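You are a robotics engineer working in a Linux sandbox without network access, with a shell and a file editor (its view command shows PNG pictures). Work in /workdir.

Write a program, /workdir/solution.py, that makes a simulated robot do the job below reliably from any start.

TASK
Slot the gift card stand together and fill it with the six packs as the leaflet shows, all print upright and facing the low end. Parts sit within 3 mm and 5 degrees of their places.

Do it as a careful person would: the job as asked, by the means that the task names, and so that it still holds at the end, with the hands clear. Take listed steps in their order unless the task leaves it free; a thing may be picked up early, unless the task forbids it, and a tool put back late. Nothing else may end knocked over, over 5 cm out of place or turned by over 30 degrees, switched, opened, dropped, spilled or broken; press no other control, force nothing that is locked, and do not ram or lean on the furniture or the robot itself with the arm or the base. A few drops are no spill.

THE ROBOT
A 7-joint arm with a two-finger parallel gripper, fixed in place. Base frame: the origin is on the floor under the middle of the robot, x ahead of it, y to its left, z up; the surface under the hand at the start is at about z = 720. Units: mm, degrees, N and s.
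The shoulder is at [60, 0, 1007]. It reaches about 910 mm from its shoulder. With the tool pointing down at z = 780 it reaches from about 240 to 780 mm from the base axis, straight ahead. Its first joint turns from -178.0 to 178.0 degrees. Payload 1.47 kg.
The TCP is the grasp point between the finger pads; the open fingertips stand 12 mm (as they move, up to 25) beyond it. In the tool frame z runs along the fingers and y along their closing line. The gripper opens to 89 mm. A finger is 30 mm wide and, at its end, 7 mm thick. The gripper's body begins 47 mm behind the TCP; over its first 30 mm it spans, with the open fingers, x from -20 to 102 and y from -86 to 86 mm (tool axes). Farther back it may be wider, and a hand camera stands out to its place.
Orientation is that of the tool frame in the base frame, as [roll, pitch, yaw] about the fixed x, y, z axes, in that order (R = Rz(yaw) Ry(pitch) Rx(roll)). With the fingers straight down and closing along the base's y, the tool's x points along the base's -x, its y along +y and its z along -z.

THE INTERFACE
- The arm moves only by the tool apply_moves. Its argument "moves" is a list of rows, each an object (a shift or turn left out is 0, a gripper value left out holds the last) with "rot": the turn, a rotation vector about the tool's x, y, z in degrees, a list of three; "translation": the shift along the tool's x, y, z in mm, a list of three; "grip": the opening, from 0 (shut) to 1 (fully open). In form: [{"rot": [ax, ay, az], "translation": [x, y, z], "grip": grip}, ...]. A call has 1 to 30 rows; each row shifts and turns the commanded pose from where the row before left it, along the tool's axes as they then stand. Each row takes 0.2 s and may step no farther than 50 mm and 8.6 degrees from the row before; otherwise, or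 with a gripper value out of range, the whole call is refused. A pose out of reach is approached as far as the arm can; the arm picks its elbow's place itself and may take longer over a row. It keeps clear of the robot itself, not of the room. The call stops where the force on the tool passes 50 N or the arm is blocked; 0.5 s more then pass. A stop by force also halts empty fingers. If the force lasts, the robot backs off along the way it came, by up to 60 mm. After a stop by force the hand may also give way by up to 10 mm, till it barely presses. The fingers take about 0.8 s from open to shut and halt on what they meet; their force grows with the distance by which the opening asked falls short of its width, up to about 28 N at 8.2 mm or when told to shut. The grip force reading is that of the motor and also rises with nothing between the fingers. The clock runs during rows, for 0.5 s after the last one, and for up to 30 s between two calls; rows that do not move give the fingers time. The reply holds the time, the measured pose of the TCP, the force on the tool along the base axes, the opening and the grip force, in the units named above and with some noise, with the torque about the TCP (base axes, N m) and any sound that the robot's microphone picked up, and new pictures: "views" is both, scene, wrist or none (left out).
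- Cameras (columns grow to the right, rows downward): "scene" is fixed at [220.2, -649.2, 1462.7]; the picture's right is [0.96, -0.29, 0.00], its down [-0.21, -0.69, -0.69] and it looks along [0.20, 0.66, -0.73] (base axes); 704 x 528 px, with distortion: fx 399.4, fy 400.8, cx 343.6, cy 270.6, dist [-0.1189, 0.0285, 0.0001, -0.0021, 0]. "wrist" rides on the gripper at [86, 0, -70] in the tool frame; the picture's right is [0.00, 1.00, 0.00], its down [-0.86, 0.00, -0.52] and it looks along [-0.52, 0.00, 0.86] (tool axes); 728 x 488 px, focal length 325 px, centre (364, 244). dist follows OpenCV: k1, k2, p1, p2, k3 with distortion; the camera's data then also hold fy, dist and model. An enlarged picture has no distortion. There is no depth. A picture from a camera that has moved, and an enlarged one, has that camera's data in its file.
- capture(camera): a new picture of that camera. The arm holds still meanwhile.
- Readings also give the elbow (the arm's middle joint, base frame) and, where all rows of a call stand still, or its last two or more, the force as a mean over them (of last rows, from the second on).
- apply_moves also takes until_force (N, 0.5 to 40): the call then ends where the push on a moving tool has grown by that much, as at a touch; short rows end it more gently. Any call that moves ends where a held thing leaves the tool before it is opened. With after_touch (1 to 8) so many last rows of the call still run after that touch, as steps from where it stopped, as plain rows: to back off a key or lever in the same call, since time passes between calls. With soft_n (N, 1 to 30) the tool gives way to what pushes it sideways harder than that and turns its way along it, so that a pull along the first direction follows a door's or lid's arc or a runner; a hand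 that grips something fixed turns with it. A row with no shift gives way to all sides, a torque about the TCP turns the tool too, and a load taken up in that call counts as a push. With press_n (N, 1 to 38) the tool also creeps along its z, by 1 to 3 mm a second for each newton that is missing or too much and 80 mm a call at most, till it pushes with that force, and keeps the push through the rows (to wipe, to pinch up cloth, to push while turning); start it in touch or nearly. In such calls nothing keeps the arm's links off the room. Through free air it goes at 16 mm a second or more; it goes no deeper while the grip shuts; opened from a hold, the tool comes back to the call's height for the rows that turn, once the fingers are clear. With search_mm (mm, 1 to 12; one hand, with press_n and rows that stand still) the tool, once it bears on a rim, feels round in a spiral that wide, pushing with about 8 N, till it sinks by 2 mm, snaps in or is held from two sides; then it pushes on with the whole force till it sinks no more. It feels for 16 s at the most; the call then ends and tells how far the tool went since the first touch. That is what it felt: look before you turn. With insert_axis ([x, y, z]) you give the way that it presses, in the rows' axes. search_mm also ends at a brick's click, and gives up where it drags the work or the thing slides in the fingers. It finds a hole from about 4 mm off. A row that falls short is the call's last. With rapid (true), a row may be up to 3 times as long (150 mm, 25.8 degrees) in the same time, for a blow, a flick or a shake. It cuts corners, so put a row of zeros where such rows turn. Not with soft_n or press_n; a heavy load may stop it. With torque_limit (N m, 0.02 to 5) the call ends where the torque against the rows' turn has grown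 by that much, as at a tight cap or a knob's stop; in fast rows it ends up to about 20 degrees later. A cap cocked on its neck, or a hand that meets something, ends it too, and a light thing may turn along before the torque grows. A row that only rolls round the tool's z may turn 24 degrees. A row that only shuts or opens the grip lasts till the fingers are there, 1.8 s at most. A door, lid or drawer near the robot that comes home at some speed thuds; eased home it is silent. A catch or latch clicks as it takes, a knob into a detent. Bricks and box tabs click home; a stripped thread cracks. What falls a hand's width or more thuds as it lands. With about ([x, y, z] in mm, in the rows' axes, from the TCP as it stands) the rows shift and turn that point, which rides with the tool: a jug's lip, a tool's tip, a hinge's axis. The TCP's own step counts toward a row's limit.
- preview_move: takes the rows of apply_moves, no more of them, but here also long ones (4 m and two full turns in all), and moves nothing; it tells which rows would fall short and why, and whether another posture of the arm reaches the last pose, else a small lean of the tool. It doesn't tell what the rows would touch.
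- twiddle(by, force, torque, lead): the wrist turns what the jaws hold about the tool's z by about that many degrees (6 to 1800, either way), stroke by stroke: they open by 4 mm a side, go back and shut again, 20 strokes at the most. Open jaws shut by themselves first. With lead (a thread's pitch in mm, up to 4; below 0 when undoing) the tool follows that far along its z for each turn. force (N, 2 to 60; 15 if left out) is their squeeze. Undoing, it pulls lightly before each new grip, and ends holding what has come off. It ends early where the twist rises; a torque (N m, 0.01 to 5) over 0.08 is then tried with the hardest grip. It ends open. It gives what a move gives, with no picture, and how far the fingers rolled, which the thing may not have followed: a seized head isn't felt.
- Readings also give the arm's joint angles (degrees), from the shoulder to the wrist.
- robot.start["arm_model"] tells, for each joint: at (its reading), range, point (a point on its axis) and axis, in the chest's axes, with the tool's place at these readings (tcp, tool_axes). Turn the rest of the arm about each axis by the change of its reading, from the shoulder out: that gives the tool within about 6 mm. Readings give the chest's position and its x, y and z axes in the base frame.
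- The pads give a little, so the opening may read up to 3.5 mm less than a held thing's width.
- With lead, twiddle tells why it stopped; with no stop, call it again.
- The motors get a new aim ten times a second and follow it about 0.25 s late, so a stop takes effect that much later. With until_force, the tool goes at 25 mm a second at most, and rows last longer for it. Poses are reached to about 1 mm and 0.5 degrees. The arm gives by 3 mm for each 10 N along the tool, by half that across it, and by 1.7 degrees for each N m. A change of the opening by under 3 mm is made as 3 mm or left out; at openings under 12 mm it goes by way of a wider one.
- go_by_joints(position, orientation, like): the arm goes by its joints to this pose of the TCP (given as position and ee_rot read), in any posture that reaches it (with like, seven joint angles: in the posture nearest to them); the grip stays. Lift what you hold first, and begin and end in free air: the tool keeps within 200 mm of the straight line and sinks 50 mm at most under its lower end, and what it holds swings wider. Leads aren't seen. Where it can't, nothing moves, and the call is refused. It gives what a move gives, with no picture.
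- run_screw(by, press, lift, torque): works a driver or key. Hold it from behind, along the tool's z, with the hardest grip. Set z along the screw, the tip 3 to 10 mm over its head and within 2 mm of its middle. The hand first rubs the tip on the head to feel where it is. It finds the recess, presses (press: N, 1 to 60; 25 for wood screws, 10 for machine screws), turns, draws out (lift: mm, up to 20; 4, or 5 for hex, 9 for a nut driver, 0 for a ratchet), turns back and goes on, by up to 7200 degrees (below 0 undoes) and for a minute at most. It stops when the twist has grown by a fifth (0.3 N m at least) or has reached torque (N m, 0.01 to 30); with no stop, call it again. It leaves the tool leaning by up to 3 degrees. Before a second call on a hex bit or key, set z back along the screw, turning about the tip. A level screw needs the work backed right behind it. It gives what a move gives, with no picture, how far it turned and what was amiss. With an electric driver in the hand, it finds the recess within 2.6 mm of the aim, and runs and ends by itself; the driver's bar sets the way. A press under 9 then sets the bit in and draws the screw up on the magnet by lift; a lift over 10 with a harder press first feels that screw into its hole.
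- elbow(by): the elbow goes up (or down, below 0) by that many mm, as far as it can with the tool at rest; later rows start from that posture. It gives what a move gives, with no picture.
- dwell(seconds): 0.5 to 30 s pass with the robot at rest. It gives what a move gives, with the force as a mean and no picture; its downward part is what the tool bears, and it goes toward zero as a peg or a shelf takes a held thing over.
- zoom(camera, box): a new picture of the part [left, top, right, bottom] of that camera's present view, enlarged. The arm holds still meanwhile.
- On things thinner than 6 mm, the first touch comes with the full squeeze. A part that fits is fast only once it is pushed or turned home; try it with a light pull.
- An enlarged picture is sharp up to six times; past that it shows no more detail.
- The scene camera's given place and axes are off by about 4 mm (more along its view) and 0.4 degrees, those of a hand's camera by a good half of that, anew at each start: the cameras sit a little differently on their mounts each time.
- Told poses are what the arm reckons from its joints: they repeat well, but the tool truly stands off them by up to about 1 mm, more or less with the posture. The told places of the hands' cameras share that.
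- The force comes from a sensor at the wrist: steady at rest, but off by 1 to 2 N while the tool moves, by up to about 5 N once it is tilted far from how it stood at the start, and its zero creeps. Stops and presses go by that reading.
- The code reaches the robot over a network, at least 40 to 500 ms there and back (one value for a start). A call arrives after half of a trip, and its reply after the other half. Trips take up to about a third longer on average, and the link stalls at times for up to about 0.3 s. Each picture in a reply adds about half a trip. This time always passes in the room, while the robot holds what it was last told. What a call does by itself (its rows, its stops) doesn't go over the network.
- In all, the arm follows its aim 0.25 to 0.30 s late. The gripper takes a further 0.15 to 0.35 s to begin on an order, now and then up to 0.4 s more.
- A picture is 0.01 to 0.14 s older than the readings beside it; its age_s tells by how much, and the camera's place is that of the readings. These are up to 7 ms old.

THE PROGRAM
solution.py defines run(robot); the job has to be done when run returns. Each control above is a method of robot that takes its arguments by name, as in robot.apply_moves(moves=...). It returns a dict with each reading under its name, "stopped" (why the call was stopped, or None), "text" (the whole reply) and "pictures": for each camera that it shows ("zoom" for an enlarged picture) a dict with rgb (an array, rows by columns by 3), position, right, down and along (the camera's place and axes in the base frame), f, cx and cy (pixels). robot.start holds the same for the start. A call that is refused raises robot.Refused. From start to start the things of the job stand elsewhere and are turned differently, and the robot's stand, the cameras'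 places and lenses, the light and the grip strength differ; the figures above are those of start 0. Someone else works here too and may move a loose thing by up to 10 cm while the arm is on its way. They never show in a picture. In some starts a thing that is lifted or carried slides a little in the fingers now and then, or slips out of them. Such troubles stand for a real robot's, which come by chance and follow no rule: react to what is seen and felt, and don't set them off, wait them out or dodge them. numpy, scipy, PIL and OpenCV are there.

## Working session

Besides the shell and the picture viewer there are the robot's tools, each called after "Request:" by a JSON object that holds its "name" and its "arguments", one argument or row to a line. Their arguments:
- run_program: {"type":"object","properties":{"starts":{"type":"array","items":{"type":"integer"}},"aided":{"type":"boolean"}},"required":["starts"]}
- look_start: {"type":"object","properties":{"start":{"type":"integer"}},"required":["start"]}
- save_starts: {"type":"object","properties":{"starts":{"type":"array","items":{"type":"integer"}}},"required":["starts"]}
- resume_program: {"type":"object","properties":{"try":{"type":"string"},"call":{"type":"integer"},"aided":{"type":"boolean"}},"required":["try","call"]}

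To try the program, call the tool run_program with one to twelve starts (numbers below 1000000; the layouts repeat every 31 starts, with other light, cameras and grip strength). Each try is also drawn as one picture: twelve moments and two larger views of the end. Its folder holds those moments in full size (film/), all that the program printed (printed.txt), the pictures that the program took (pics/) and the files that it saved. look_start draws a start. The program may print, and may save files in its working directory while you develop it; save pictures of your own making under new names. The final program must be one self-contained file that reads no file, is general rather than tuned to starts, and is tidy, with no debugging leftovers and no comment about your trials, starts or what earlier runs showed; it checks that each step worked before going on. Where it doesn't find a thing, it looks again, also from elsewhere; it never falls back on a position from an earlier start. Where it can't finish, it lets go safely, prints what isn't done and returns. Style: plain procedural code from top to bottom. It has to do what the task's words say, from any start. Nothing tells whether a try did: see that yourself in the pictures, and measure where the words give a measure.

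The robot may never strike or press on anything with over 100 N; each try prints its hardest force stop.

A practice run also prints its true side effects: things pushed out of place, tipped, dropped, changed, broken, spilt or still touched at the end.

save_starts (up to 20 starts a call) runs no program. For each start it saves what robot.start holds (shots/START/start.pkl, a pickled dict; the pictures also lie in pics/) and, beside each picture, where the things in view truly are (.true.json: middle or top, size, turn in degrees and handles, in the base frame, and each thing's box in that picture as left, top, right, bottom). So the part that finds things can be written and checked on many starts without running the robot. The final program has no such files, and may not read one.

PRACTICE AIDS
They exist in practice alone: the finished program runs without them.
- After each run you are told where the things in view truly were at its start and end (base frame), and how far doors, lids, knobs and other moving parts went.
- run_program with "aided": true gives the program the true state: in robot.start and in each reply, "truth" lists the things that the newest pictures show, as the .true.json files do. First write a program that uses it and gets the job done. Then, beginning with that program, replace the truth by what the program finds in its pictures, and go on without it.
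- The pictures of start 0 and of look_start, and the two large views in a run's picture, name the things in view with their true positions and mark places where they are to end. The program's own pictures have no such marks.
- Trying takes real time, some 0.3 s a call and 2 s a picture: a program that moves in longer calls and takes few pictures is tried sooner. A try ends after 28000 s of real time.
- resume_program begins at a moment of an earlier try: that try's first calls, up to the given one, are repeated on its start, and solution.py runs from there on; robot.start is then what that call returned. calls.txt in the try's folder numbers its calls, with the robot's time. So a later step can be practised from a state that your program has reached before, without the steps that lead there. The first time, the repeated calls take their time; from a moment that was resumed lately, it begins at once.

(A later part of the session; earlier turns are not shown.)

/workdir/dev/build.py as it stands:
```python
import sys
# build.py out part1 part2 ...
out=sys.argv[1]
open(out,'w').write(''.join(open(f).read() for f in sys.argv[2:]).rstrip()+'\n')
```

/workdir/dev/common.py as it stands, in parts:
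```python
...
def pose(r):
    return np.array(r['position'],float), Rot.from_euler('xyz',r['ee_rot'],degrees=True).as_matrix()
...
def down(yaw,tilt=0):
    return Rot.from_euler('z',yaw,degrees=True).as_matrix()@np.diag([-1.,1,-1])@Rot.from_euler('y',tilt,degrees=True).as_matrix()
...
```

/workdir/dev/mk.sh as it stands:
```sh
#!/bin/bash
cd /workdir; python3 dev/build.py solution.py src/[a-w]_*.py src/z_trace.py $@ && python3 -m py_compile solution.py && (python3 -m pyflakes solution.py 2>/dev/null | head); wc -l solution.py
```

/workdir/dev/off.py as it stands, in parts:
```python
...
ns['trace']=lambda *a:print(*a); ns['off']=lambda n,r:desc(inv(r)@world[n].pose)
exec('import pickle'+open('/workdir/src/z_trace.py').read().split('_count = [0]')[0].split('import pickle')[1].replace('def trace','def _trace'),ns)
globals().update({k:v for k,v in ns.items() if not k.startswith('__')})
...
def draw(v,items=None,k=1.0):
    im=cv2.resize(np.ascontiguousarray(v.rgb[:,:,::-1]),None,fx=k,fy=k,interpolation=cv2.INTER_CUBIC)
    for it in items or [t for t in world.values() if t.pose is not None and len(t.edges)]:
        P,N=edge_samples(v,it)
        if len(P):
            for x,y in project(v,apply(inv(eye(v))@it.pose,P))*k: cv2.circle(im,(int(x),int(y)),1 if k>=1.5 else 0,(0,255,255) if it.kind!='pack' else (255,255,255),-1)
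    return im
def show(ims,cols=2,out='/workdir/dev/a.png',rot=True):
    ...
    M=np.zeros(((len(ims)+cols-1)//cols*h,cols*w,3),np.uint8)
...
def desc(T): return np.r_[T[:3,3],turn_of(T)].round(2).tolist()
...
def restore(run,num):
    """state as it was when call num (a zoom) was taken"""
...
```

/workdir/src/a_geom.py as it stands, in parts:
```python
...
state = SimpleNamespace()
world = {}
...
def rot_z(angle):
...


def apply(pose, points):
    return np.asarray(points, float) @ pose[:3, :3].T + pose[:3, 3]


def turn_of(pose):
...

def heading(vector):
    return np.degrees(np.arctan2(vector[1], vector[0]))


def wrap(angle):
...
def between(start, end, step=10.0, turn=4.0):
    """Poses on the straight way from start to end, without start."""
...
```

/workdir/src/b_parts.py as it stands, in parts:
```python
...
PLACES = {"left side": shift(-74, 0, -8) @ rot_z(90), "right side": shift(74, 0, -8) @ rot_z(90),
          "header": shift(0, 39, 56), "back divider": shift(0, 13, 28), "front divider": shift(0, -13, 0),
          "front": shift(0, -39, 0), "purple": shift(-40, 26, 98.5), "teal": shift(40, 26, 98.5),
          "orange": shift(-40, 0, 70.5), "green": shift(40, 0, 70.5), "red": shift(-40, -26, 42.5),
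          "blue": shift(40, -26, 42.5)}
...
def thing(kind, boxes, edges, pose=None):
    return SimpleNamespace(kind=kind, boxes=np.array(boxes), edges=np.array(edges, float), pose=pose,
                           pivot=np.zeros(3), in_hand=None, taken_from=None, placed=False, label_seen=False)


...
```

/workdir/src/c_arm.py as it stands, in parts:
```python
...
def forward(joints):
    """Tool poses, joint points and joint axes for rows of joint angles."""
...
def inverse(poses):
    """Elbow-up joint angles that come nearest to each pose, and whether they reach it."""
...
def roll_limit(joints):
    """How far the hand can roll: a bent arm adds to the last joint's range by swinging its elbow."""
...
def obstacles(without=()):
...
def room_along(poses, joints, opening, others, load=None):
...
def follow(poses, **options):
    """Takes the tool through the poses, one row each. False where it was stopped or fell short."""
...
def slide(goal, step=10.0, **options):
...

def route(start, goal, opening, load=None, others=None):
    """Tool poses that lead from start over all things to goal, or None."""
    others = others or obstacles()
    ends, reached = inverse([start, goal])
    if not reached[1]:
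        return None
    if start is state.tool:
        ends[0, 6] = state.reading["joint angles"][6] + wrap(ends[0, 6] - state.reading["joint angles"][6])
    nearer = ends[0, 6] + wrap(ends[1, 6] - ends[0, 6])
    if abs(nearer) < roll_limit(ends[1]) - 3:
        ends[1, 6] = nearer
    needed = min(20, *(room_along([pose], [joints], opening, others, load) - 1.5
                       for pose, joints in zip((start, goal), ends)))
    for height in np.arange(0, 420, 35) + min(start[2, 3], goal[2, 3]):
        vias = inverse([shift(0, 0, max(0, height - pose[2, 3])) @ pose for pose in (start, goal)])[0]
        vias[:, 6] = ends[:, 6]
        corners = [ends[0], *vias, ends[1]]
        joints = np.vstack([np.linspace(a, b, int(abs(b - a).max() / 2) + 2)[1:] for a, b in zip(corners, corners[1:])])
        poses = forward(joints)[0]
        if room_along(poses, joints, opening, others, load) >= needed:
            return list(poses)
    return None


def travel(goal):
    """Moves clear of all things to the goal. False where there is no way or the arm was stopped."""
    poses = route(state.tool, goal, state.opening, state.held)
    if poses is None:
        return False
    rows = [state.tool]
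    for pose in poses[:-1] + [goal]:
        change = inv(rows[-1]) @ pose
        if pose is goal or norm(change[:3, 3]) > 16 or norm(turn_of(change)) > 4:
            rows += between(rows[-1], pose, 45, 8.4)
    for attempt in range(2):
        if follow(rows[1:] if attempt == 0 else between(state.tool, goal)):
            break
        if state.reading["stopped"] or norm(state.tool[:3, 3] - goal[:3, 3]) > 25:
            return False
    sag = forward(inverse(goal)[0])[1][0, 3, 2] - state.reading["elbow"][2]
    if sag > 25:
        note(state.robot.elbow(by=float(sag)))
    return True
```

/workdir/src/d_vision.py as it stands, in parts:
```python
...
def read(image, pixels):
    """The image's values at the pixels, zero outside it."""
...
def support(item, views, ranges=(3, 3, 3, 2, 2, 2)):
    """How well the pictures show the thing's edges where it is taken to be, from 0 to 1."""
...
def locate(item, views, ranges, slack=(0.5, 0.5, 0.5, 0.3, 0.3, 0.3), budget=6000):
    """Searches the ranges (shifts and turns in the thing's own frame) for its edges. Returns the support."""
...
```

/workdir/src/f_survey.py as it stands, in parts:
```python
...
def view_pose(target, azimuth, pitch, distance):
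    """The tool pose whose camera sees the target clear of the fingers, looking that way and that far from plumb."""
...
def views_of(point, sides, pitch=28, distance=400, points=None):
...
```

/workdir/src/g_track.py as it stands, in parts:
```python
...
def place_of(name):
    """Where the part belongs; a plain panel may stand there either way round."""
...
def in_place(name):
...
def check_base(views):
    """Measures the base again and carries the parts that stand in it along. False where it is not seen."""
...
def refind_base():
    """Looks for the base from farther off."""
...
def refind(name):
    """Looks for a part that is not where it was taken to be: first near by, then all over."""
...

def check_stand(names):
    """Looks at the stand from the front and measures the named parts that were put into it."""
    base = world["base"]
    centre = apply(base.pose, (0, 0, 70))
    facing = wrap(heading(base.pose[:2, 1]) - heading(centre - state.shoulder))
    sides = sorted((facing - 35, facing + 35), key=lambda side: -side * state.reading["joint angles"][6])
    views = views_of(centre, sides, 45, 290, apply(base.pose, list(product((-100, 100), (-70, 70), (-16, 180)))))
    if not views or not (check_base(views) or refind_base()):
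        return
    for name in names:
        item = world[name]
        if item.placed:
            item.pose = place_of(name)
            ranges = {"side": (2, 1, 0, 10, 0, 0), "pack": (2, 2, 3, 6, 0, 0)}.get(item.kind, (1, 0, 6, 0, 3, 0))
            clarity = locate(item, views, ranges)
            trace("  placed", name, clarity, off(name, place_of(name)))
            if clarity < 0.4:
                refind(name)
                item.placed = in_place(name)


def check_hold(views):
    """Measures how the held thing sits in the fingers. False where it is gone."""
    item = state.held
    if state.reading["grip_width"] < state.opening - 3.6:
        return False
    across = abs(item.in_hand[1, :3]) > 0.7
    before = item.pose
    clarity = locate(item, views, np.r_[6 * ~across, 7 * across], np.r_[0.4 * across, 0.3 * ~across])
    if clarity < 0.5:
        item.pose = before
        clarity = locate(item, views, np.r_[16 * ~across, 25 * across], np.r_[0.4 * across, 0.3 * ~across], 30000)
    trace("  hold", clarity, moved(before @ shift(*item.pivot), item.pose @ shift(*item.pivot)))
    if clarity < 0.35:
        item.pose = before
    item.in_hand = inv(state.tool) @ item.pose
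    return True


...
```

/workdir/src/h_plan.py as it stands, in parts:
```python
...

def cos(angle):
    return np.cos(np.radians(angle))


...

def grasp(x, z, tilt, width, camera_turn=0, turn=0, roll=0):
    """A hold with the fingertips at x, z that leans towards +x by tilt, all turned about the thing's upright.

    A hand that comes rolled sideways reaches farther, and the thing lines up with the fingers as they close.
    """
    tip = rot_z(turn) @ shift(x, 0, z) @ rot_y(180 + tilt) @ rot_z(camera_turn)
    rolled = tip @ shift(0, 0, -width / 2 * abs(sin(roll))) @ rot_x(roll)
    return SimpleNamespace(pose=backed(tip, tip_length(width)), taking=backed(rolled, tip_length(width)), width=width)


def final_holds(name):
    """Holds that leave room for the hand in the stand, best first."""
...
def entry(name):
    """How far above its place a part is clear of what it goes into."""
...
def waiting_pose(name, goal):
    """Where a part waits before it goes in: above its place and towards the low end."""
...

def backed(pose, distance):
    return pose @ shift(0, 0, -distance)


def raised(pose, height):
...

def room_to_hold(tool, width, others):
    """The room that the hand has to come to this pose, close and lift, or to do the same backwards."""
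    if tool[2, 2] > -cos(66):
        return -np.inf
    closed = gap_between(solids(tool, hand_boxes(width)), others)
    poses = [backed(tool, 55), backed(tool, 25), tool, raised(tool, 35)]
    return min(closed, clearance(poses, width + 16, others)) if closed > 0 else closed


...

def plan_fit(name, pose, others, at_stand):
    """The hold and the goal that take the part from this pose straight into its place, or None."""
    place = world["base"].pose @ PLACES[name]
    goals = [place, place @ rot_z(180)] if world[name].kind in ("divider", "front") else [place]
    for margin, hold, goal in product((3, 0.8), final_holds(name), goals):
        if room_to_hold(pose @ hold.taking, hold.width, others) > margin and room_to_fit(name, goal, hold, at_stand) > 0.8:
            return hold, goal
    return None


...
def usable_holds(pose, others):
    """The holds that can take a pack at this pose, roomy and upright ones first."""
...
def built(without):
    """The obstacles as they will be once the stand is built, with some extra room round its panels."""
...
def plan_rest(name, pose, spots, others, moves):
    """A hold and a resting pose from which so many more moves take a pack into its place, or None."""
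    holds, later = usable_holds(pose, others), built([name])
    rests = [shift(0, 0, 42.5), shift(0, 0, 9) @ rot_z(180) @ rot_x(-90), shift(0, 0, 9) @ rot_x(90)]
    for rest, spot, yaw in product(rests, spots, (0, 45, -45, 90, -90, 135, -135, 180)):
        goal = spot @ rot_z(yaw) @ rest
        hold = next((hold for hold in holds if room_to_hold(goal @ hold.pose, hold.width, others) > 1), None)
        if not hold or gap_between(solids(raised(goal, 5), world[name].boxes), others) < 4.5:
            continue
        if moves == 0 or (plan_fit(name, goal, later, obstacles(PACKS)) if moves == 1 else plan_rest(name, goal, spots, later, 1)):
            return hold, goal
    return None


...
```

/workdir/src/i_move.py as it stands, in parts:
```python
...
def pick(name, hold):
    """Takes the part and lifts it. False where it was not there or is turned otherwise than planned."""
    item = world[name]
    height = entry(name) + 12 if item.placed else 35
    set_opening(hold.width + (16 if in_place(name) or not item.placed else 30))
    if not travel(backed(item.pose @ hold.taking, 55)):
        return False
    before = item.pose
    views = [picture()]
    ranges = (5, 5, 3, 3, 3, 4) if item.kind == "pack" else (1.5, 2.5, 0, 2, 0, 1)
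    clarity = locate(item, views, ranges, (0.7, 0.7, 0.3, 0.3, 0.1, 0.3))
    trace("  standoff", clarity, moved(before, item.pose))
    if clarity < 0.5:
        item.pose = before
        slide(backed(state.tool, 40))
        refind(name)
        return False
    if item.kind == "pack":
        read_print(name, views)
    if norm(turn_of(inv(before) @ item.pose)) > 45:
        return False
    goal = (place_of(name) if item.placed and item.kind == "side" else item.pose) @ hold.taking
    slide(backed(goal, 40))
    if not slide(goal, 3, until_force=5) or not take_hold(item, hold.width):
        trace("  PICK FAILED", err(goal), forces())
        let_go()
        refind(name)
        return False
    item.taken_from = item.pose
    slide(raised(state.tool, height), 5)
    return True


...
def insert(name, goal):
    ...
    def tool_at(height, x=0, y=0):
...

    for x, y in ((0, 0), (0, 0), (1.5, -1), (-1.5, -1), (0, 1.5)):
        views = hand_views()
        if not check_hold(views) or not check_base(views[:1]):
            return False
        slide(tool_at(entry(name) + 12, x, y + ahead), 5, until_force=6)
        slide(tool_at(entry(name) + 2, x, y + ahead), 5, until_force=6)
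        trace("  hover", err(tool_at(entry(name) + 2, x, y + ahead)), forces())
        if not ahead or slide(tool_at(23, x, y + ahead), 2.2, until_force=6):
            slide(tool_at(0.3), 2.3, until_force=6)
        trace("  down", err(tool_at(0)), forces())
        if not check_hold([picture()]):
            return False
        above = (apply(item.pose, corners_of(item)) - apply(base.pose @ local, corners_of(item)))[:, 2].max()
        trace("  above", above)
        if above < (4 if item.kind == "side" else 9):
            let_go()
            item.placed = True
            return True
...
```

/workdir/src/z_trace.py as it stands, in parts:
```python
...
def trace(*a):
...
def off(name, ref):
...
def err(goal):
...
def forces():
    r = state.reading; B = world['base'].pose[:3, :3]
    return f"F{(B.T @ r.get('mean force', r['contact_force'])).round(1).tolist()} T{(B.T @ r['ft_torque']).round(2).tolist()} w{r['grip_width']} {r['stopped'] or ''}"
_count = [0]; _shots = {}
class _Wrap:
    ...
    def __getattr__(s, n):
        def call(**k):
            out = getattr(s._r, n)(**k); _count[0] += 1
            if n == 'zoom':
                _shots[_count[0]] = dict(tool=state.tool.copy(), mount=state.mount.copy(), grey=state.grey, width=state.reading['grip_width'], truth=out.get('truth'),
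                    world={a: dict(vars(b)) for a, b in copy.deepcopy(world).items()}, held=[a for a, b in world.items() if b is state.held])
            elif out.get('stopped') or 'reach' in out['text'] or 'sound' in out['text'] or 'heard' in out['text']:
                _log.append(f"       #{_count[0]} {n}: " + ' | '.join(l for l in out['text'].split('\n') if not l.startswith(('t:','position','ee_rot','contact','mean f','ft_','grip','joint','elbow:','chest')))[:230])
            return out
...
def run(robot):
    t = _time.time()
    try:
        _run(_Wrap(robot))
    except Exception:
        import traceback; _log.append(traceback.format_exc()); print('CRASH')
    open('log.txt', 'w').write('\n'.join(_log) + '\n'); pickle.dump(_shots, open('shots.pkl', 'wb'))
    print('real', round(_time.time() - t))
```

View /workdir/dev/a.png

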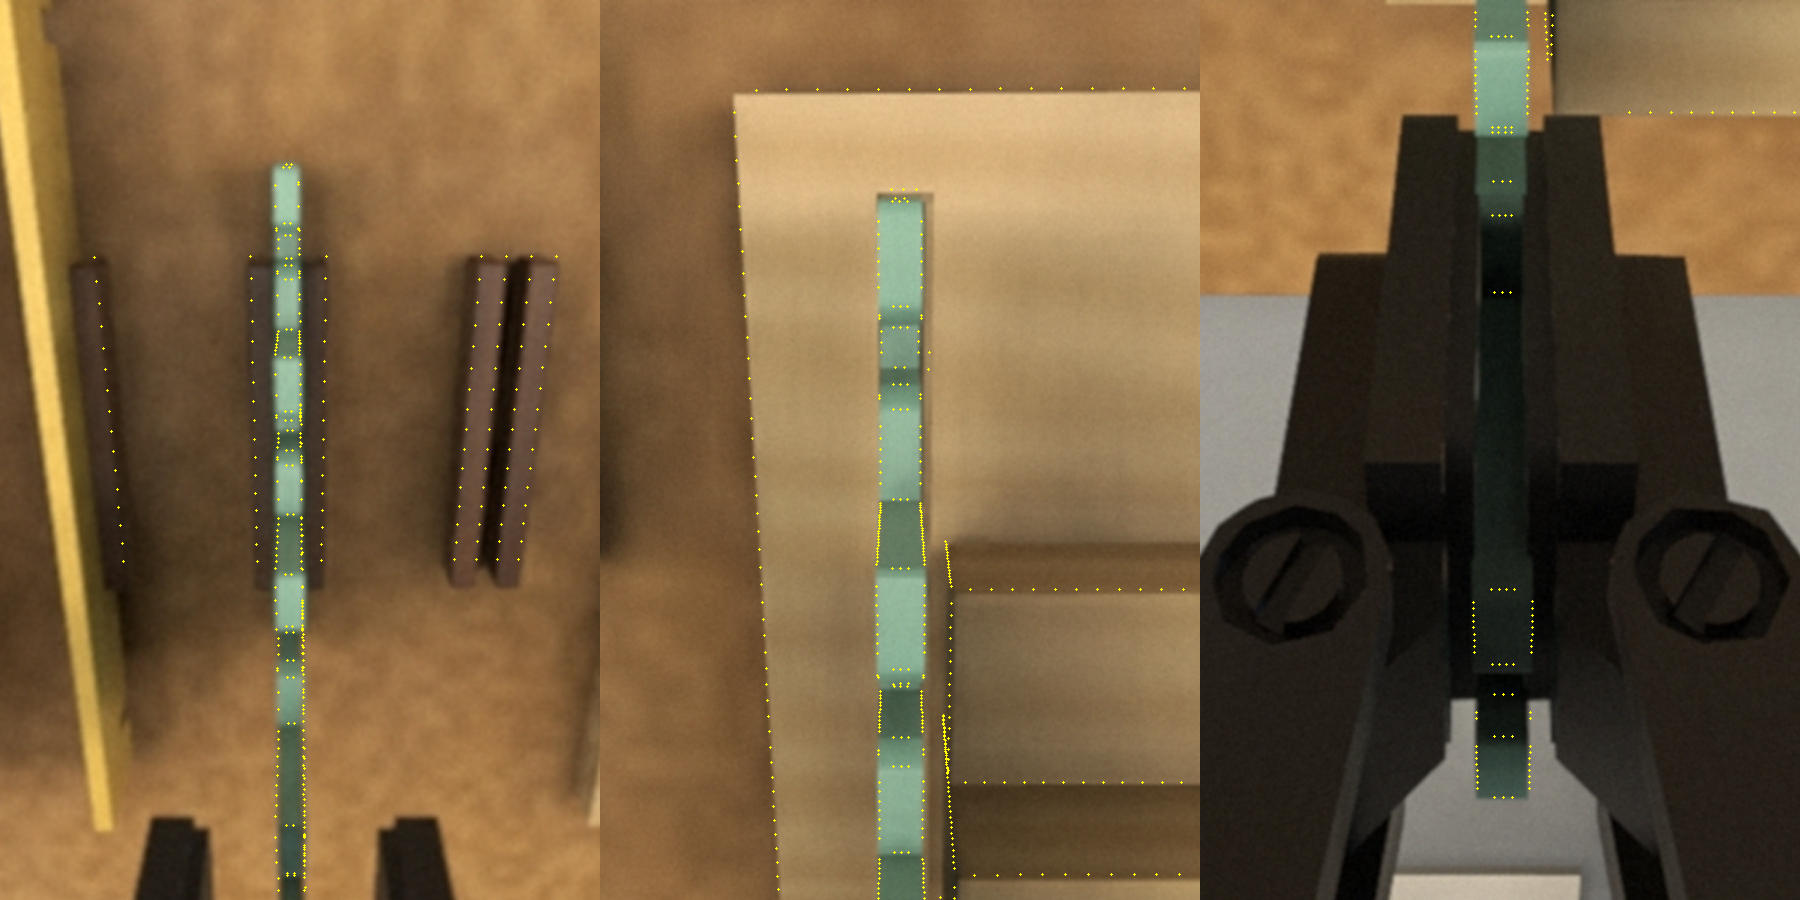

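```bash
cd /workdir; python3 - <<'E'
s=open('src/c_arm.py').read()
old=s[s.index('def route('):s.index('    rows = [state.tool]')]
new='''def route(goal):
    """Tool poses that lead up, over all things and down to the goal, or None."""
    others, ends = obstacles(), (state.tool, goal)
    heights = np.arange(0, 420, 30) + min(pose[2, 3] for pose in ends)
    (up, _), (down, reached) = (inverse([raised(pose, max(0, height - pose[2, 3])) for height in heights]) for pose in ends)
    if not reached[0]:
        return None
    roll = state.reading["joint angles"][6]
    up[:, 6] = roll + wrap(up[:, 6] - roll)
    nearer = up[0, 6] + wrap(down[0, 6] - up[0, 6])
    roll = nearer if abs(nearer) < roll_limit(down[0]) - 3 else down[0, 6]
    down[:, 6] = roll + wrap(down[:, 6] - roll)
    room = min(room_along([pose], leg[:1], state.opening, others, state.held) for pose, leg in zip(ends, (up, down)))
    for needed, level in product((min(20, room - 1.5), min(6, room - 3, room / 2)), range(len(heights))):
        corners = [*up[:level + 1], *down[level::-1]]
        joints = np.vstack([np.linspace(a, b, int(np.ceil(abs(b - a).max() / 2)) + 1)[1:]
                            for a, b in zip(corners, corners[1:])] + [down[:1]])
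        poses = forward(joints)[0]
        if room_along(poses, joints, state.opening, others, state.held) >= needed:
            return list(poses)
    return None


def travel(goal):
    """Moves clear of all things to the goal. False where there is no way or the arm was stopped."""
    poses = route(goal)
    if poses is None:
        trace("  NO ROUTE")
        return False
'''
s=s.replace(old,new)
s=s.replace("norm(change[:3, 3]) > 16 or norm(turn_of(change)) > 4:","norm(change[:3, 3]) > 18 or norm(turn_of(change)) > 5:")
open('src/c_arm.py','w').write(s)

s=open('src/h_plan.py').read()
old=s[s.index('def backed('):s.index('def room_to_hold')]
s=s.replace(old,'')
old2=s[s.index('def cos('):s.index('def grasp(')]
s=s.replace(old2,'')
s=s.replace('''    for margin, hold, goal in product((3, 0.8), final_holds(name), goals):''','''    for margin, hold, goal in product((3, 0.8), untried(name, pose, final_holds(name)), goals):''')
s=s.replace('''def plan_fit(''','''def untried(name, pose, holds):
    """The holds that have not yet failed on the part at this pose."""
    return [hold for hold in holds if not any(norm(pose @ hold.taking - tool) < 3 and norm(turn_of(inv(tool) @ pose @ hold.taking)) < 3
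                                              for tool in world[name].failed)]


def plan_fit(''')
s=s.replace("holds, later = usable_holds(pose, others), built([name])","holds, later = untried(name, pose, usable_holds(pose, others)), built([name])")
open('src/h_plan.py','w').write(s)
s=open('src/a_geom.py').read()
s=s.replace('def apply(pose',old+'def apply(pose').replace('def heading(',old2+'def heading(')
open('src/a_geom.py','w').write(s)
s=open('src/b_parts.py').read()
s=s.replace("taken_from=None, placed=False,","taken_from=None, failed=[], placed=False,")
open('src/b_parts.py','w').write(s)

s=open('src/i_move.py').read()
s=s.replace('''    if not travel(backed(item.pose @ hold.taking, 55)):
        return False
''','''    if not travel(backed(item.pose @ hold.taking, 55)):
        item.failed.append(item.pose @ hold.taking)
        return False
''')
s=s.replace('''        trace("  PICK FAILED", err(goal), forces())
''','''        trace("  PICK FAILED", err(goal), forces())
        item.failed.append(goal)
''')
s=s.replace('''        if not ahead or slide(tool_at(23, x, y + ahead), 2.2, until_force=6):
            slide(tool_at(0.3), 2.3, until_force=6)
''','''        if not ahead or slide(tool_at(25, x, y + ahead), 2.2, until_force=6):
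            follow(between(state.tool, tool_at(19, x, y), 2.3) * (entry(name) > 19)
                   + between(tool_at(min(19, entry(name)), x, y), tool_at(0.3), 2.3), until_force=6)
''')
open('src/i_move.py','w').write(s)

s=open('src/g_track.py').read()
old=s[s.index('def check_stand('):s.index('def check_hold(')]
new='''def check_stand(names):
    """Looks at the stand from the front and measures the named parts; what is unclear, from a second side too."""
    base, views = world["base"], []
    names = [name for name in names if world[name].placed]
    centre = apply(base.pose, (0, 0, 70))
    facing = wrap(heading(base.pose[:2, 1]) - heading(centre - state.shoulder))
    for side in sorted((facing - 35, facing + 35), key=lambda side: side * state.reading["joint angles"][6]):
        views += views_of(centre, [side], 45, 290, apply(base.pose, list(product((-100, 100), (-70, 70), (-16, 180)))))
        if not views or not (check_base(views) or refind_base()):
            continue
        clarities = {}
        for name in names:
            item = world[name]
            item.pose = place_of(name)
            ranges = {"side": (2, 1, 0, 10, 0, 0), "pack": (2, 2, 3, 6, 0, 0)}.get(item.kind, (1, 0, 6, 0, 3, 0))
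            clarities[name] = locate(item, views, ranges)
            trace("  placed", name, clarities[name], off(name, place_of(name)))
        if all(clarities[name] > 0.5 and in_place(name) for name in names):
            return
        if len(views) > 1:
            for name in names:
                if clarities[name] < 0.4:
                    refind(name)
                    world[name].placed = in_place(name)


'''
s=s.replace(old,new)
open('src/g_track.py','w').write(s)

s=open('src/z_trace.py').read()
s=s.replace("out = getattr(s._r, n)(**k); _count[0] += 1","t0 = _time.time(); out = getattr(s._r, n)(**k); _count[0] += 1; _spent[n] = _spent.get(n, 0) + _time.time() - t0")
s=s.replace("_count = [0]; _shots = {}","_count = [0]; _shots = {}; _spent = {}")
s=s.replace("print('real', round(_time.time() - t))","print('real', round(_time.time() - t), {a: round(b) for a, b in _spent.items()})")
s=s.replace("{r['stopped'] or ''}","{'STOP' if r['stopped'] else ''}").replace("[:230]","[:150]")
open('src/z_trace.py','w').write(s)
E
bash dev/mk.sh; cd dev; cat > q.py <<'E'
from off import *
v=restore('013',232); state.held=None; world['purple'].pose=place_of('purple'); state.opening=74
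for w in world.values(): w.failed=[]
o=obstacles(['teal']); h,g=plan_fit('teal',world['teal'].pose,o,o); goal=backed(world['teal'].pose@h.taking,55)
state.reading['joint angles']=inverse(state.tool)[0][0]
t=time.time(); r=route(goal); print(len(r),time.time()-t, max(p[2,3] for p in r))
for side in (-35,35): print(side,inverse(view_pose(apply(world['base'].pose,(0,0,70)),side,45,290))[0].round())
E
python3 q.py
```

```text
1426 solution.py
33 0.06333279609680176 1000.2143385037036
-35 [[  13.  -32.    0.  148.  -21.   51. -121.]]
35 [[-22. -28.   0. 145.  23.  53. 111.]]
```

```bash
cd /workdir; sed -i 's/key=lambda side: side \* state.reading/key=lambda side: -side * state.reading/' src/g_track.py; bash dev/mk.sh
```

```text
1426 solution.py
```

Request:
{"name": "run_program", "arguments": {
  "starts": [0,10,7],
  "aided": true
}}

```text
start 0: the program ran to its end; ended at 322 s after 152 calls; force stops 0; side effects: none; picture: runs/014_start0/film.png
truly, at the start (base frame, mm): stepped side panel middle [470.0, -305.0, 789.0], turned -90.0 degrees; stepped side panel middle [470.0, -351.0, 789.0], turned -90.0 degrees; low front panel middle [470.0, -397.0, 747.0], turned 180.0 degrees; divider panel middle [470.0, -443.0, 761.0], turned 180.0 degrees; divider panel middle [470.0, -489.0, 761.0], turned 180.0 degrees; tall header panel middle [470.0, -535.0, 805.0], turned 180.0 degrees; gift card pack middle [659.0, -30.0, 771.0], turned 141.0 degrees; gift card pack middle [624.0, 38.0, 771.0], turned -131.0 degrees; gift card pack middle [410.0, 159.0, 771.0], turned -117.0 degrees; gift card pack middle [703.0, -162.0, 734.0], turned -134.0 degrees; gift card pack middle [390.0, 17.0, 771.0], turned 81.0 degrees; gift card pack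 middle [545.0, -1.0, 771.0], turned 82.0 degrees
truly, at the end (base frame, mm): stepped side panel middle [509.0, -101.0, 797.0], turned -90.0 degrees; stepped side panel middle [510.0, -249.0, 797.0], turned -90.0 degrees; low front panel middle [470.0, -397.0, 747.0], turned -180.0 degrees; divider panel middle [470.0, -443.0, 761.0], turned -180.0 degrees; divider panel middle [474.0, -489.0, 761.0], turned -180.0 degrees; tall header panel middle [549.0, -175.0, 877.0], turned -90.0 degrees; gift card pack middle [659.0, -30.0, 771.0], turned 141.0 degrees; gift card pack middle [624.0, 38.0, 771.0], turned -131.0 degrees; gift card pack middle [410.0, 159.0, 771.0], turned -117.0 degrees; gift card pack middle [703.0, -162.0, 734.0], turned -134.0 degrees; gift card pack middle [390.0, 17.0, 771.0], turned 81.0 degrees; gift card pack middle [545.0, -1.0, 771.0], turned 82.0 degrees; stepped stand base middle [510.0, -175.0, 771.0], turned -90.0 degrees; card stand kit board middle [510.0, -175.0, 732.0], turned -90.0 degrees
Not in place: back divider, front divider, front, purple, teal, orange, green, red, blue
real 322 {'apply_moves': 232, 'go_by_joints': 1, 'zoom': 42, 'elbow': 3}

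start 10: the program ran to its end; ended at 419 s after 222 calls; force stops 0; side effects: none; picture: runs/014_start10/film.png
truly, at the start (base frame, mm): stepped side panel middle [654.0, 152.0, 789.0], turned -45.0 degrees; stepped side panel middle [687.0, 119.0, 789.0], turned -45.0 degrees; low front panel middle [719.0, 87.0, 747.0], turned -135.0 degrees; divider panel middle [752.0, 54.0, 761.0], turned -135.0 degrees; divider panel middle [784.0, 22.0, 761.0], turned -135.0 degrees; tall header panel middle [817.0, -11.0, 805.0], turned -135.0 degrees; gift card pack middle [492.0, 391.0, 771.0], turned -128.0 degrees; gift card pack middle [615.0, 414.0, 771.0], turned -47.0 degrees; gift card pack middle [337.0, 349.0, 771.0], turned -122.0 degrees; gift card pack middle [420.0, 612.0, 771.0], turned -134.0 degrees; gift card pack middle [399.0, 336.0, 771.0], turned -143.0 degrees; gift card pack middle [542.0, 532.0, 771.0], turned 91.0 degrees
truly, at the end (base frame, mm): stepped side panel middle [538.0, 324.0, 797.0], turned -45.0 degrees; stepped side panel middle [643.0, 220.0, 797.0], turned -45.0 degrees; low front panel middle [719.0, 87.0, 747.0], turned -135.0 degrees; divider panel middle [752.0, 54.0, 761.0], turned -135.0 degrees; divider panel middle [788.0, 26.0, 761.0], turned -135.0 degrees; tall header panel middle [617.0, 300.0, 877.0], turned -45.0 degrees; gift card pack middle [492.0, 391.0, 771.0], turned -128.0 degrees; gift card pack middle [615.0, 414.0, 771.0], turned -47.0 degrees; gift card pack middle [337.0, 349.0, 771.0], turned -122.0 degrees; gift card pack middle [420.0, 612.0, 771.0], turned -134.0 degrees; gift card pack middle [399.0, 336.0, 771.0], turned -143.0 degrees; gift card pack middle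 [542.0, 532.0, 771.0], turned 91.0 degrees; stepped stand base middle [591.0, 272.0, 771.0], turned -45.0 degrees; card stand kit board middle [591.0, 272.0, 732.0], turned -45.0 degrees
Not in place: back divider, front divider, front, purple, teal, orange, green, red, blue
real 486 {'apply_moves': 363, 'go_by_joints': 1, 'zoom': 61, 'elbow': 1}

start 7: the program ran to its end; ended at 791 s after 356 calls; force stops 0; side effects: none; picture: runs/014_start7/film.png
truly, at the start (base frame, mm): stepped side panel middle [470.0, -205.0, 789.0], turned -90.0 degrees; stepped side panel middle [470.0, -251.0, 789.0], turned -90.0 degrees; low front panel middle [470.0, -297.0, 747.0], turned -180.0 degrees; divider panel middle [470.0, -343.0, 761.0], turned -180.0 degrees; divider panel middle [470.0, -389.0, 761.0], turned -180.0 degrees; tall header panel middle [470.0, -435.0, 805.0], turned -180.0 degrees; gift card pack middle [530.0, 212.0, 771.0], turned 116.0 degrees; gift card pack middle [622.0, 83.0, 771.0], turned 98.0 degrees; gift card pack middle [418.0, 250.0, 771.0], turned -177.0 degrees; gift card pack middle [639.0, -15.0, 771.0], turned 11.0 degrees; gift card pack middle [456.0, 71.0, 771.0], turned 41.0 degrees; gift card pack middle [720.0, 211.0, 729.0], turned 59.0 degrees; stepped stand base middle [510.0, -75.0, 771.0], turned -90.0 degrees; card stand kit board middle [510.0, -75.0, 732.0], turned -90.0 degrees
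truly, at the end (base frame, mm): stepped side panel middle [510.0, -1.0, 797.0], turned -90.0 degrees; stepped side panel middle [510.0, -149.0, 797.0], turned -90.0 degrees; low front panel middle [471.0, -75.0, 763.0], turned -90.0 degrees; divider panel middle [497.0, -75.0, 777.0], turned -90.0 degrees; divider panel middle [523.0, -76.0, 805.0], turned -90.0 degrees; tall header panel middle [548.0, -76.0, 877.0], turned -90.0 degrees; gift card pack middle [483.0, -34.0, 787.0], turned -90.0 degrees; gift card pack middle [482.0, -115.0, 787.0], turned -90.0 degrees; gift card pack middle [510.0, -35.0, 815.0], turned -90.0 degrees; gift card pack middle [509.0, -115.0, 815.0], turned -90.0 degrees; gift card pack middle [536.0, -35.0, 843.0], turned -90.0 degrees; gift card pack middle [535.0, -115.0, 843.0], turned -90.0 degrees; stepped stand base middle [510.0, -75.0, 771.0], turned -90.0 degrees; card stand kit board middle [510.0, -75.0, 732.0], turned -90.0 degrees
The stand is built and filled.
real 804 {'apply_moves': 664, 'go_by_joints': 2, 'zoom': 70, 'elbow': 8}
```

```bash
cd /workdir; for s in 0 10; do sed -n '/PART back/,$p' runs/014_start$s/log.txt | cut -c1-170 | head -32; echo; done
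```

```text
 215.4 #104 PART back divider w4 z[-0.88, 0.0, -0.47] cam[-0.5, 0.0, 0.9] plumb62
 225.6 #108   standoff 0.89 [1.4, -0.4, -0.1] [-0.0, 0.0, -0.3]
 233.1 #111   gripped 4.00 26.00
 235.7 #112   NO ROUTE
 235.7 #112   NO ROUTE
 235.7 #112   NO ROUTE
 241.6 #116   hold 0.81 [3.0, -0.2, 5.4] [0.7, -1.3, -0.0]
       #117 apply_moves: stopped in row 5: the force on the tool changed by as much as was asked; the commanded pose now lies on the row's line, as far along as the tool 
       #118 apply_moves: stopped in row 4: the force on the tool changed by as much as was asked; the commanded pose now lies on the row's line, as far along as the tool 
 246.6 #118   set down e[0.9, 0.1, 19.3] r[0.3, 0.1, 0.2] F[1.3, 3.4, 1.9] T[-0.3, 0.06, 0.12] w4.0 STOP
 248.1 #119   released F[1.1, 2.7, 0.9] T[-0.29, 0.07, 0.13] w14.1 
 251.1 #120 PART back divider w4 z[-0.88, 0.0, -0.47] cam[-0.5, 0.0, 0.9] plumb62
 253.9 #123   standoff 0.73 [-0.6, -0.2, -0.0] [0.7, -0.0, -0.1]
 261.1 #126   gripped 0.00 22.80
 261.1 #126   PICK FAILED e[0.4, -0.2, 0.2] r[-0.0, -0.2, 0.2] F[1.3, 2.6, 0.8] T[-0.3, 0.09, 0.17] w0.0 
 262.7 #127   released F[1.3, 2.6, 0.7] T[-0.31, 0.1, 0.17] w14.1 
 315.1 #149   refind back divider 0.59 [4.5, -2.0, 9.9] [3.3, 123.5, -128.3]
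 315.1 #149 PART back divider None
 321.8 #152   base 0.80 [0.0, -0.2, 0.1] [0.0, 0.0, -0.0]
 321.8 #152   placed left side 0.64 [-0.5, -0.1, 0.3] [0.0, 0.0, 0.1]
 321.8 #152   placed right side 0.59 [0.0, -0.3, 0.5] [0.0, 0.1, 0.1]
 321.8 #152   placed header 0.85 [0.5, 0.3, 0.7] [-0.1, -0.0, 0.2]

 284.7 #160 PART back divider w4 z[-0.88, 0.0, -0.47] cam[-0.5, 0.0, 0.9] plumb62
 294.4 #164   standoff 0.86 [1.0, 0.2, -0.1] [0.2, 0.0, -0.1]
 301.6 #167   gripped 4.00 25.60
 304.1 #168   NO ROUTE
 304.1 #168   NO ROUTE
 304.1 #168   NO ROUTE
 309.5 #172   hold 0.82 [2.4, 0.1, 5.8] [0.1, 0.9, 0.4]
       #174 apply_moves: stopped in row 10: the force on the tool changed by as much as was asked; the commanded pose now lies on the row's line, as far along as the tool
 315.3 #174   set down e[-0.6, 0.0, 5.9] r[0.2, 0.1, -0.2] F[0.4, 0.1, 1.1] T[-0.06, 0.06, 0.08] w4.0 STOP
 316.8 #175   released F[0.5, 0.0, 0.8] T[-0.07, 0.04, 0.06] w14.0 
 319.5 #176 PART back divider w4 z[-0.88, 0.0, -0.47] cam[-0.5, 0.0, 0.9] plumb62
 322.2 #179   standoff 0.82 [0.8, 0.2, -0.1] [0.1, 0.0, -0.0]
 329.1 #182   gripped 4.00 25.70
 331.6 #183   NO ROUTE
 331.6 #183   NO ROUTE
 331.6 #183   NO ROUTE
 336.9 #187   hold 0.74 [3.2, 0.2, 6.6] [0.3, -3.4, 0.1]
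       #189 apply_moves: stopped in row 11: the force on the tool changed by as much as was asked; the commanded pose now lies on the row's line, as far along as the tool
 343.0 #189   set down e[0.6, -0.3, 5.8] r[-0.2, -0.2, 0.0] F[0.6, -0.1, 1.5] T[-0.06, 0.06, 0.11] w4.0 STOP
 345.1 #190   released F[0.6, -0.2, 0.8] T[-0.06, 0.06, 0.12] w14.0 
 347.8 #191 PART back divider w4 z[-0.88, 0.0, -0.47] cam[-0.5, 0.0, 0.9] plumb62
 350.6 #194   standoff 0.80 [0.4, -0.7, -0.0] [-0.4, 0.0, -0.0]
 357.6 #197   gripped 0.00 22.60
 357.6 #197   PICK FAILED e[-0.1, -0.5, 0.6] r[0.1, 0.2, 0.1] F[0.4, -0.2, 0.5] T[-0.04, 0.01, 0.04] w0.0 
 359.1 #198   released F[0.4, -0.3, 0.6] T[-0.02, 0.04, 0.07] w14.0 
 413.4 #220   refind back divider 0.38 [53.2, 2.1, 5.6] [83.8, -8.3, -1.6]
 413.4 #220 PART back divider None
 418.8 #222   base 0.81 [-0.1, -0.5, -0.0] [0.0, -0.0, -0.1]
 418.8 #222   placed left side 0.65 [-0.3, -0.2, -0.1] [-0.3, -0.1, 0.3]
 418.8 #222   placed right side 0.59 [0.0, -0.3, 0.4] [-0.5, 0.2, 0.2]
 418.8 #222   placed header 0.85 [-0.3, 0.6, -0.0] [-0.1, -0.3, -0.0]
```

```bash
cd /workdir; grep -E "PART|ASIDE|above|FAIL|LOST|refind|STOP|MOVED|NO ROUTE|set down|placed|print|#[0-9]+ [a-z_]+: " runs/014_start7/log.txt | cut -c1-130 | sed -n '7,$p'
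```

```text
  58.1 #29 PART left side w4 z[0.0, 0.0, -1.0] cam[-1.0, 0.0, -0.0] plumb0
 109.2 #47   above 1.04
 118.2 #52   placed left side 0.62 [-0.3, -0.1, 0.1] [-0.1, -0.0, -0.1]
 118.2 #52 PART right side w4 z[0.0, 0.0, -1.0] cam[-1.0, 0.0, -0.0] plumb0
       #68 apply_moves: stopped in row 5: the force on the tool changed by as much as was asked; the commanded pose now lies on th
 142.4 #68   down e[0.8, 0.5, 8.0] r[-0.3, -0.0, -0.0] F[0.1, 0.1, 0.1] T[-0.01, 0.02, -0.01] w4.1 STOP
 142.4 #69   above 7.65
 150.8 #77   above 0.89
 157.7 #81   placed left side 0.61 [-0.3, -0.0, 0.2] [-0.1, 0.0, -0.1]
 157.7 #81   placed right side 0.64 [-0.2, -0.1, -0.1] [0.0, -0.0, -0.1]
 157.7 #81 PART header w4 z[-0.26, 0.0, -0.97] cam[1.0, 0.0, -0.3] plumb15
 189.1 #99   above 2.61
 197.1 #103   placed header 0.81 [0.2, -0.3, 0.6] [0.0, -0.1, 0.1]
 197.1 #103 PART back divider w4 z[-0.88, 0.0, -0.47] cam[-0.5, 0.0, 0.9] plumb62
 237.4 #123   above 0.45
 248.1 #127   placed back divider 0.84 [0.9, 0.4, 0.5] [-0.1, -0.2, -0.1]
 248.1 #127 PART front divider w4 z[-0.88, 0.0, -0.47] cam[-0.5, 0.0, 0.9] plumb62
 286.0 #145   above 0.88
 296.2 #149   placed front divider 0.83 [-0.0, 0.2, 0.7] [0.0, 0.1, -0.1]
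 296.2 #149 PART front w4 z[-0.88, 0.0, -0.47] cam[-0.5, 0.0, 0.9] plumb62
 333.8 #168   above 3.72
 344.2 #172   placed front 0.86 [0.6, -0.3, 0.7] [0.0, 0.3, -0.0]
 344.2 #172 PART purple None
 344.2 #172 ASIDE purple w18 z[0.0, 0.0, -1.0] cam[1.0, 0.0, 0.0] plumb0 [-180.0, 0.0, 42.5] [-0.0, -0.0, 0.0]
 350.6 #175 print purple [nan nan nan nan] 0 True
 373.0 #184   set down e[-0.7, -0.6, -0.6] r[-0.0, 0.3, -0.1] F[0.6, 0.1, 0.5] T[-0.04, 0.1, 0.01] w18.0 
 377.0 #186 PART purple w58 z[-0.0, 0.21, -0.98] cam[0.0, -1.0, -0.2] plumb12
 391.1 #190 print purple [1 0.54 nan nan] 0 True
 427.8 #204   above 0.62
 434.7 #208   placed purple 0.76 [-0.0, -1.3, 0.9] [0.4, -0.0, -0.0]
 434.7 #208 PART teal None
 434.7 #208 ASIDE teal w58 z[0.0, -1.0, 0.0] cam[0.0, -0.0, -1.0] plumb0 [-180.0, 20.0, 9.0] [90.0, 0.0, -0.0]
 448.6 #212 print teal [nan nan 0 0] 0 False
 471.2 #221   set down e[-0.0, 0.2, -0.2] r[-0.1, 0.0, 0.1] F[0.6, 0.7, -0.2] T[-0.05, 0.12, -0.0] w58.0 
 475.2 #223 PART teal None
 475.2 #223 ASIDE teal w58 z[0.0, -0.71, -0.71] cam[-0.0, 0.7, -0.7] plumb45 [180.0, 40.0, 42.5] [0.0, 0.0, 180.0]
 483.2 #226 print teal [nan nan 0 0] 0 False
       #234 elbow: out of reach, approached as far as the arm can: row 1
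       #237 apply_moves: stopped in row 13: the force on the tool changed by as much as was asked; the commanded pose now lies on 
 517.6 #237   set down e[0.5, -0.9, 0.2] r[0.1, 0.2, 0.1] F[1.1, 1.0, 0.5] T[-0.15, 0.06, 0.09] w58.0 STOP
 522.0 #239 PART teal w58 z[-0.0, 0.34, -0.94] cam[0.0, -0.9, -0.3] plumb20
 535.1 #244 print teal [1 0.26 nan nan] 0 True
 565.6 #257   above 1.15
 572.2 #261   placed teal 0.86 [-1.1, 0.2, -0.8] [1.1, 0.0, -0.0]
 572.2 #261 PART orange w58 z[-0.0, 0.21, -0.98] cam[0.0, -1.0, -0.2] plumb12
 583.9 #265 print orange [1 0.56 nan nan] 0 True
 615.1 #278   above 0.76
 622.2 #282   placed orange 0.65 [-0.5, 0.5, -0.7] [-0.2, -0.0, -0.1]
 622.2 #282 PART green w58 z[-0.0, 0.34, -0.94] cam[0.0, -0.9, -0.3] plumb20
 628.5 #285 print green [1 0.19 nan nan] 0 True
 654.4 #297   above 0.39
 660.9 #301   placed green 0.79 [-1.5, 1.1, -2.4] [0.6, 0.2, -0.0]
 675.2 #305   placed green 0.76 [-0.5, -1.1, -0.4] [0.1, 0.1, -0.0]
 675.2 #305 PART red w58 z[-0.0, 0.21, -0.98] cam[0.0, -1.0, -0.2] plumb12
 682.5 #308 print red [1 0.23 nan nan] 0 True
 713.2 #321   above 0.97
 720.4 #325   placed red 0.73 [-2.6, 0.6, -2.3] [-0.3, -0.1, -0.1]
 731.8 #329   placed red 0.74 [-0.9, -0.8, -0.2] [-0.3, 0.1, 0.0]
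 731.8 #329 PART blue w58 z[-0.0, 0.21, -0.98] cam[0.0, -1.0, -0.2] plumb12
 739.9 #332 print blue [1 0.16 nan nan] 0 True
 769.6 #345   above 0.17
 777.7 #350   placed blue 0.80 [-0.9, -1.0, -1.3] [-0.2, 0.0, -0.2]
 779.2 #352   placed left side 0.58 [-0.2, 0.0, -0.0] [0.4, 0.0, -0.0]
 779.2 #352   placed right side 0.65 [0.1, 0.0, -0.2] [-0.0, -0.1, 0.0]
 779.2 #352   placed header 0.81 [-0.1, 0.0, -0.3] [-0.1, 0.0, 0.2]
 779.2 #352   placed back divider 0.84 [-0.1, -0.0, 1.0] [0.0, 0.5, 0.2]
 779.2 #352   placed front divider 0.79 [-0.9, -0.0, 1.0] [0.0, 0.6, 0.2]
 779.2 #352   placed front 0.84 [-0.1, 0.1, -0.3] [0.0, 0.1, -0.1]
 779.2 #352   placed purple 0.79 [-1.2, 0.8, -0.7] [0.9, 0.1, 0.0]
 779.2 #352   placed teal 0.85 [-1.3, 0.2, -1.0] [0.9, 0.0, -0.2]
 779.2 #352   placed orange 0.73 [-1.8, 2.3, -2.2] [0.3, 0.1, -0.0]
 779.2 #352   placed green 0.83 [-1.2, 0.1, -1.5] [0.4, 0.1, -0.1]
 779.2 #352   placed red 0.79 [-2.9, 1.4, -2.6] [0.5, -0.0, 0.1]
 779.2 #352   placed blue 0.81 [-0.8, -1.1, -0.9] [0.1, -0.1, -0.3]
 791.2 #356   placed left side 0.66 [-0.0, -0.1, -0.0] [0.1, -0.0, 0.1]
 791.2 #356   placed right side 0.65 [0.2, 0.1, -0.2] [0.3, -0.1, 0.4]
 791.2 #356   placed header 0.84 [0.6, -0.4, 0.2] [0.1, 0.0, 0.2]
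 791.2 #356   placed back divider 0.81 [0.7, -0.2, 1.1] [0.0, -0.1, -0.0]
 791.2 #356   placed front divider 0.78 [-0.2, -0.0, 0.9] [0.0, 0.3, 0.1]
 791.2 #356   placed front 0.83 [0.5, -0.0, 0.0] [0.1, 0.1, -0.1]
 791.2 #356   placed purple 0.82 [-0.2, -0.2, 0.1] [0.7, 0.1, 0.1]
 791.2 #356   placed teal 0.85 [-0.4, -1.4, -0.0] [0.4, 0.0, -0.2]
 791.2 #356   placed orange 0.75 [0.4, 0.1, -0.1] [0.2, 0.1, -0.0]
 791.2 #356   placed green 0.77 [-0.4, -1.5, -0.2] [-0.2, 0.1, -0.1]
 791.2 #356   placed red 0.78 [-0.8, -0.6, -0.4] [-0.2, 0.1, 0.1]
 791.2 #356   placed blue 0.80 [-0.2, -1.4, -0.6] [-0.1, -0.0, -0.2]
```

```bash
cd /workdir/dev; cat > q.py <<'E'
from off import *
v=restore('014_start0',113); it=state.held; state.opening=4
state.reading['joint angles']=inverse(state.tool)[0][0]
goal=waiting_pose('back divider',world['base'].pose@PLACES['back divider']@rot_z(180))@inv(it.in_hand)
print(inverse([state.tool,goal,raised(goal,100)]))
os.system("sed -n '108,113p' ../runs/014_start0/calls.txt | cut -c1-200")
print(route(goal) is None)
ims=[]
for run,ns_ in (('014_start0',(114,115,116)),('014_start10',(170,171,172))):
  V=[restore(run,n) for n in ns_]; it=state.held; p0=it.pose
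  ims+=[draw(v,[it],2.0)[:,578:878] for v in V]
  print(support(it,V)); check_hold(V); print(desc(inv(p0)@it.pose))
  ims+=[draw(v,[it],2.0)[:,578:878] for v in V]
show(ims[:6],6,rot=False)
E
python3 q.py
```

```text
Traceback (most recent call last):
  File "/workdir/dev/q.py", line 2, in <module>
    v=restore('014_start0',113); it=state.held; state.opening=4
  File "/workdir/dev/off.py", line 37, in restore
    shots,fs=_cache[d]; keys=sorted(shots); sh=shots[num]; f=fs[keys.index(num)]
                                               ~~~~~^^^^^
KeyError: 113
```

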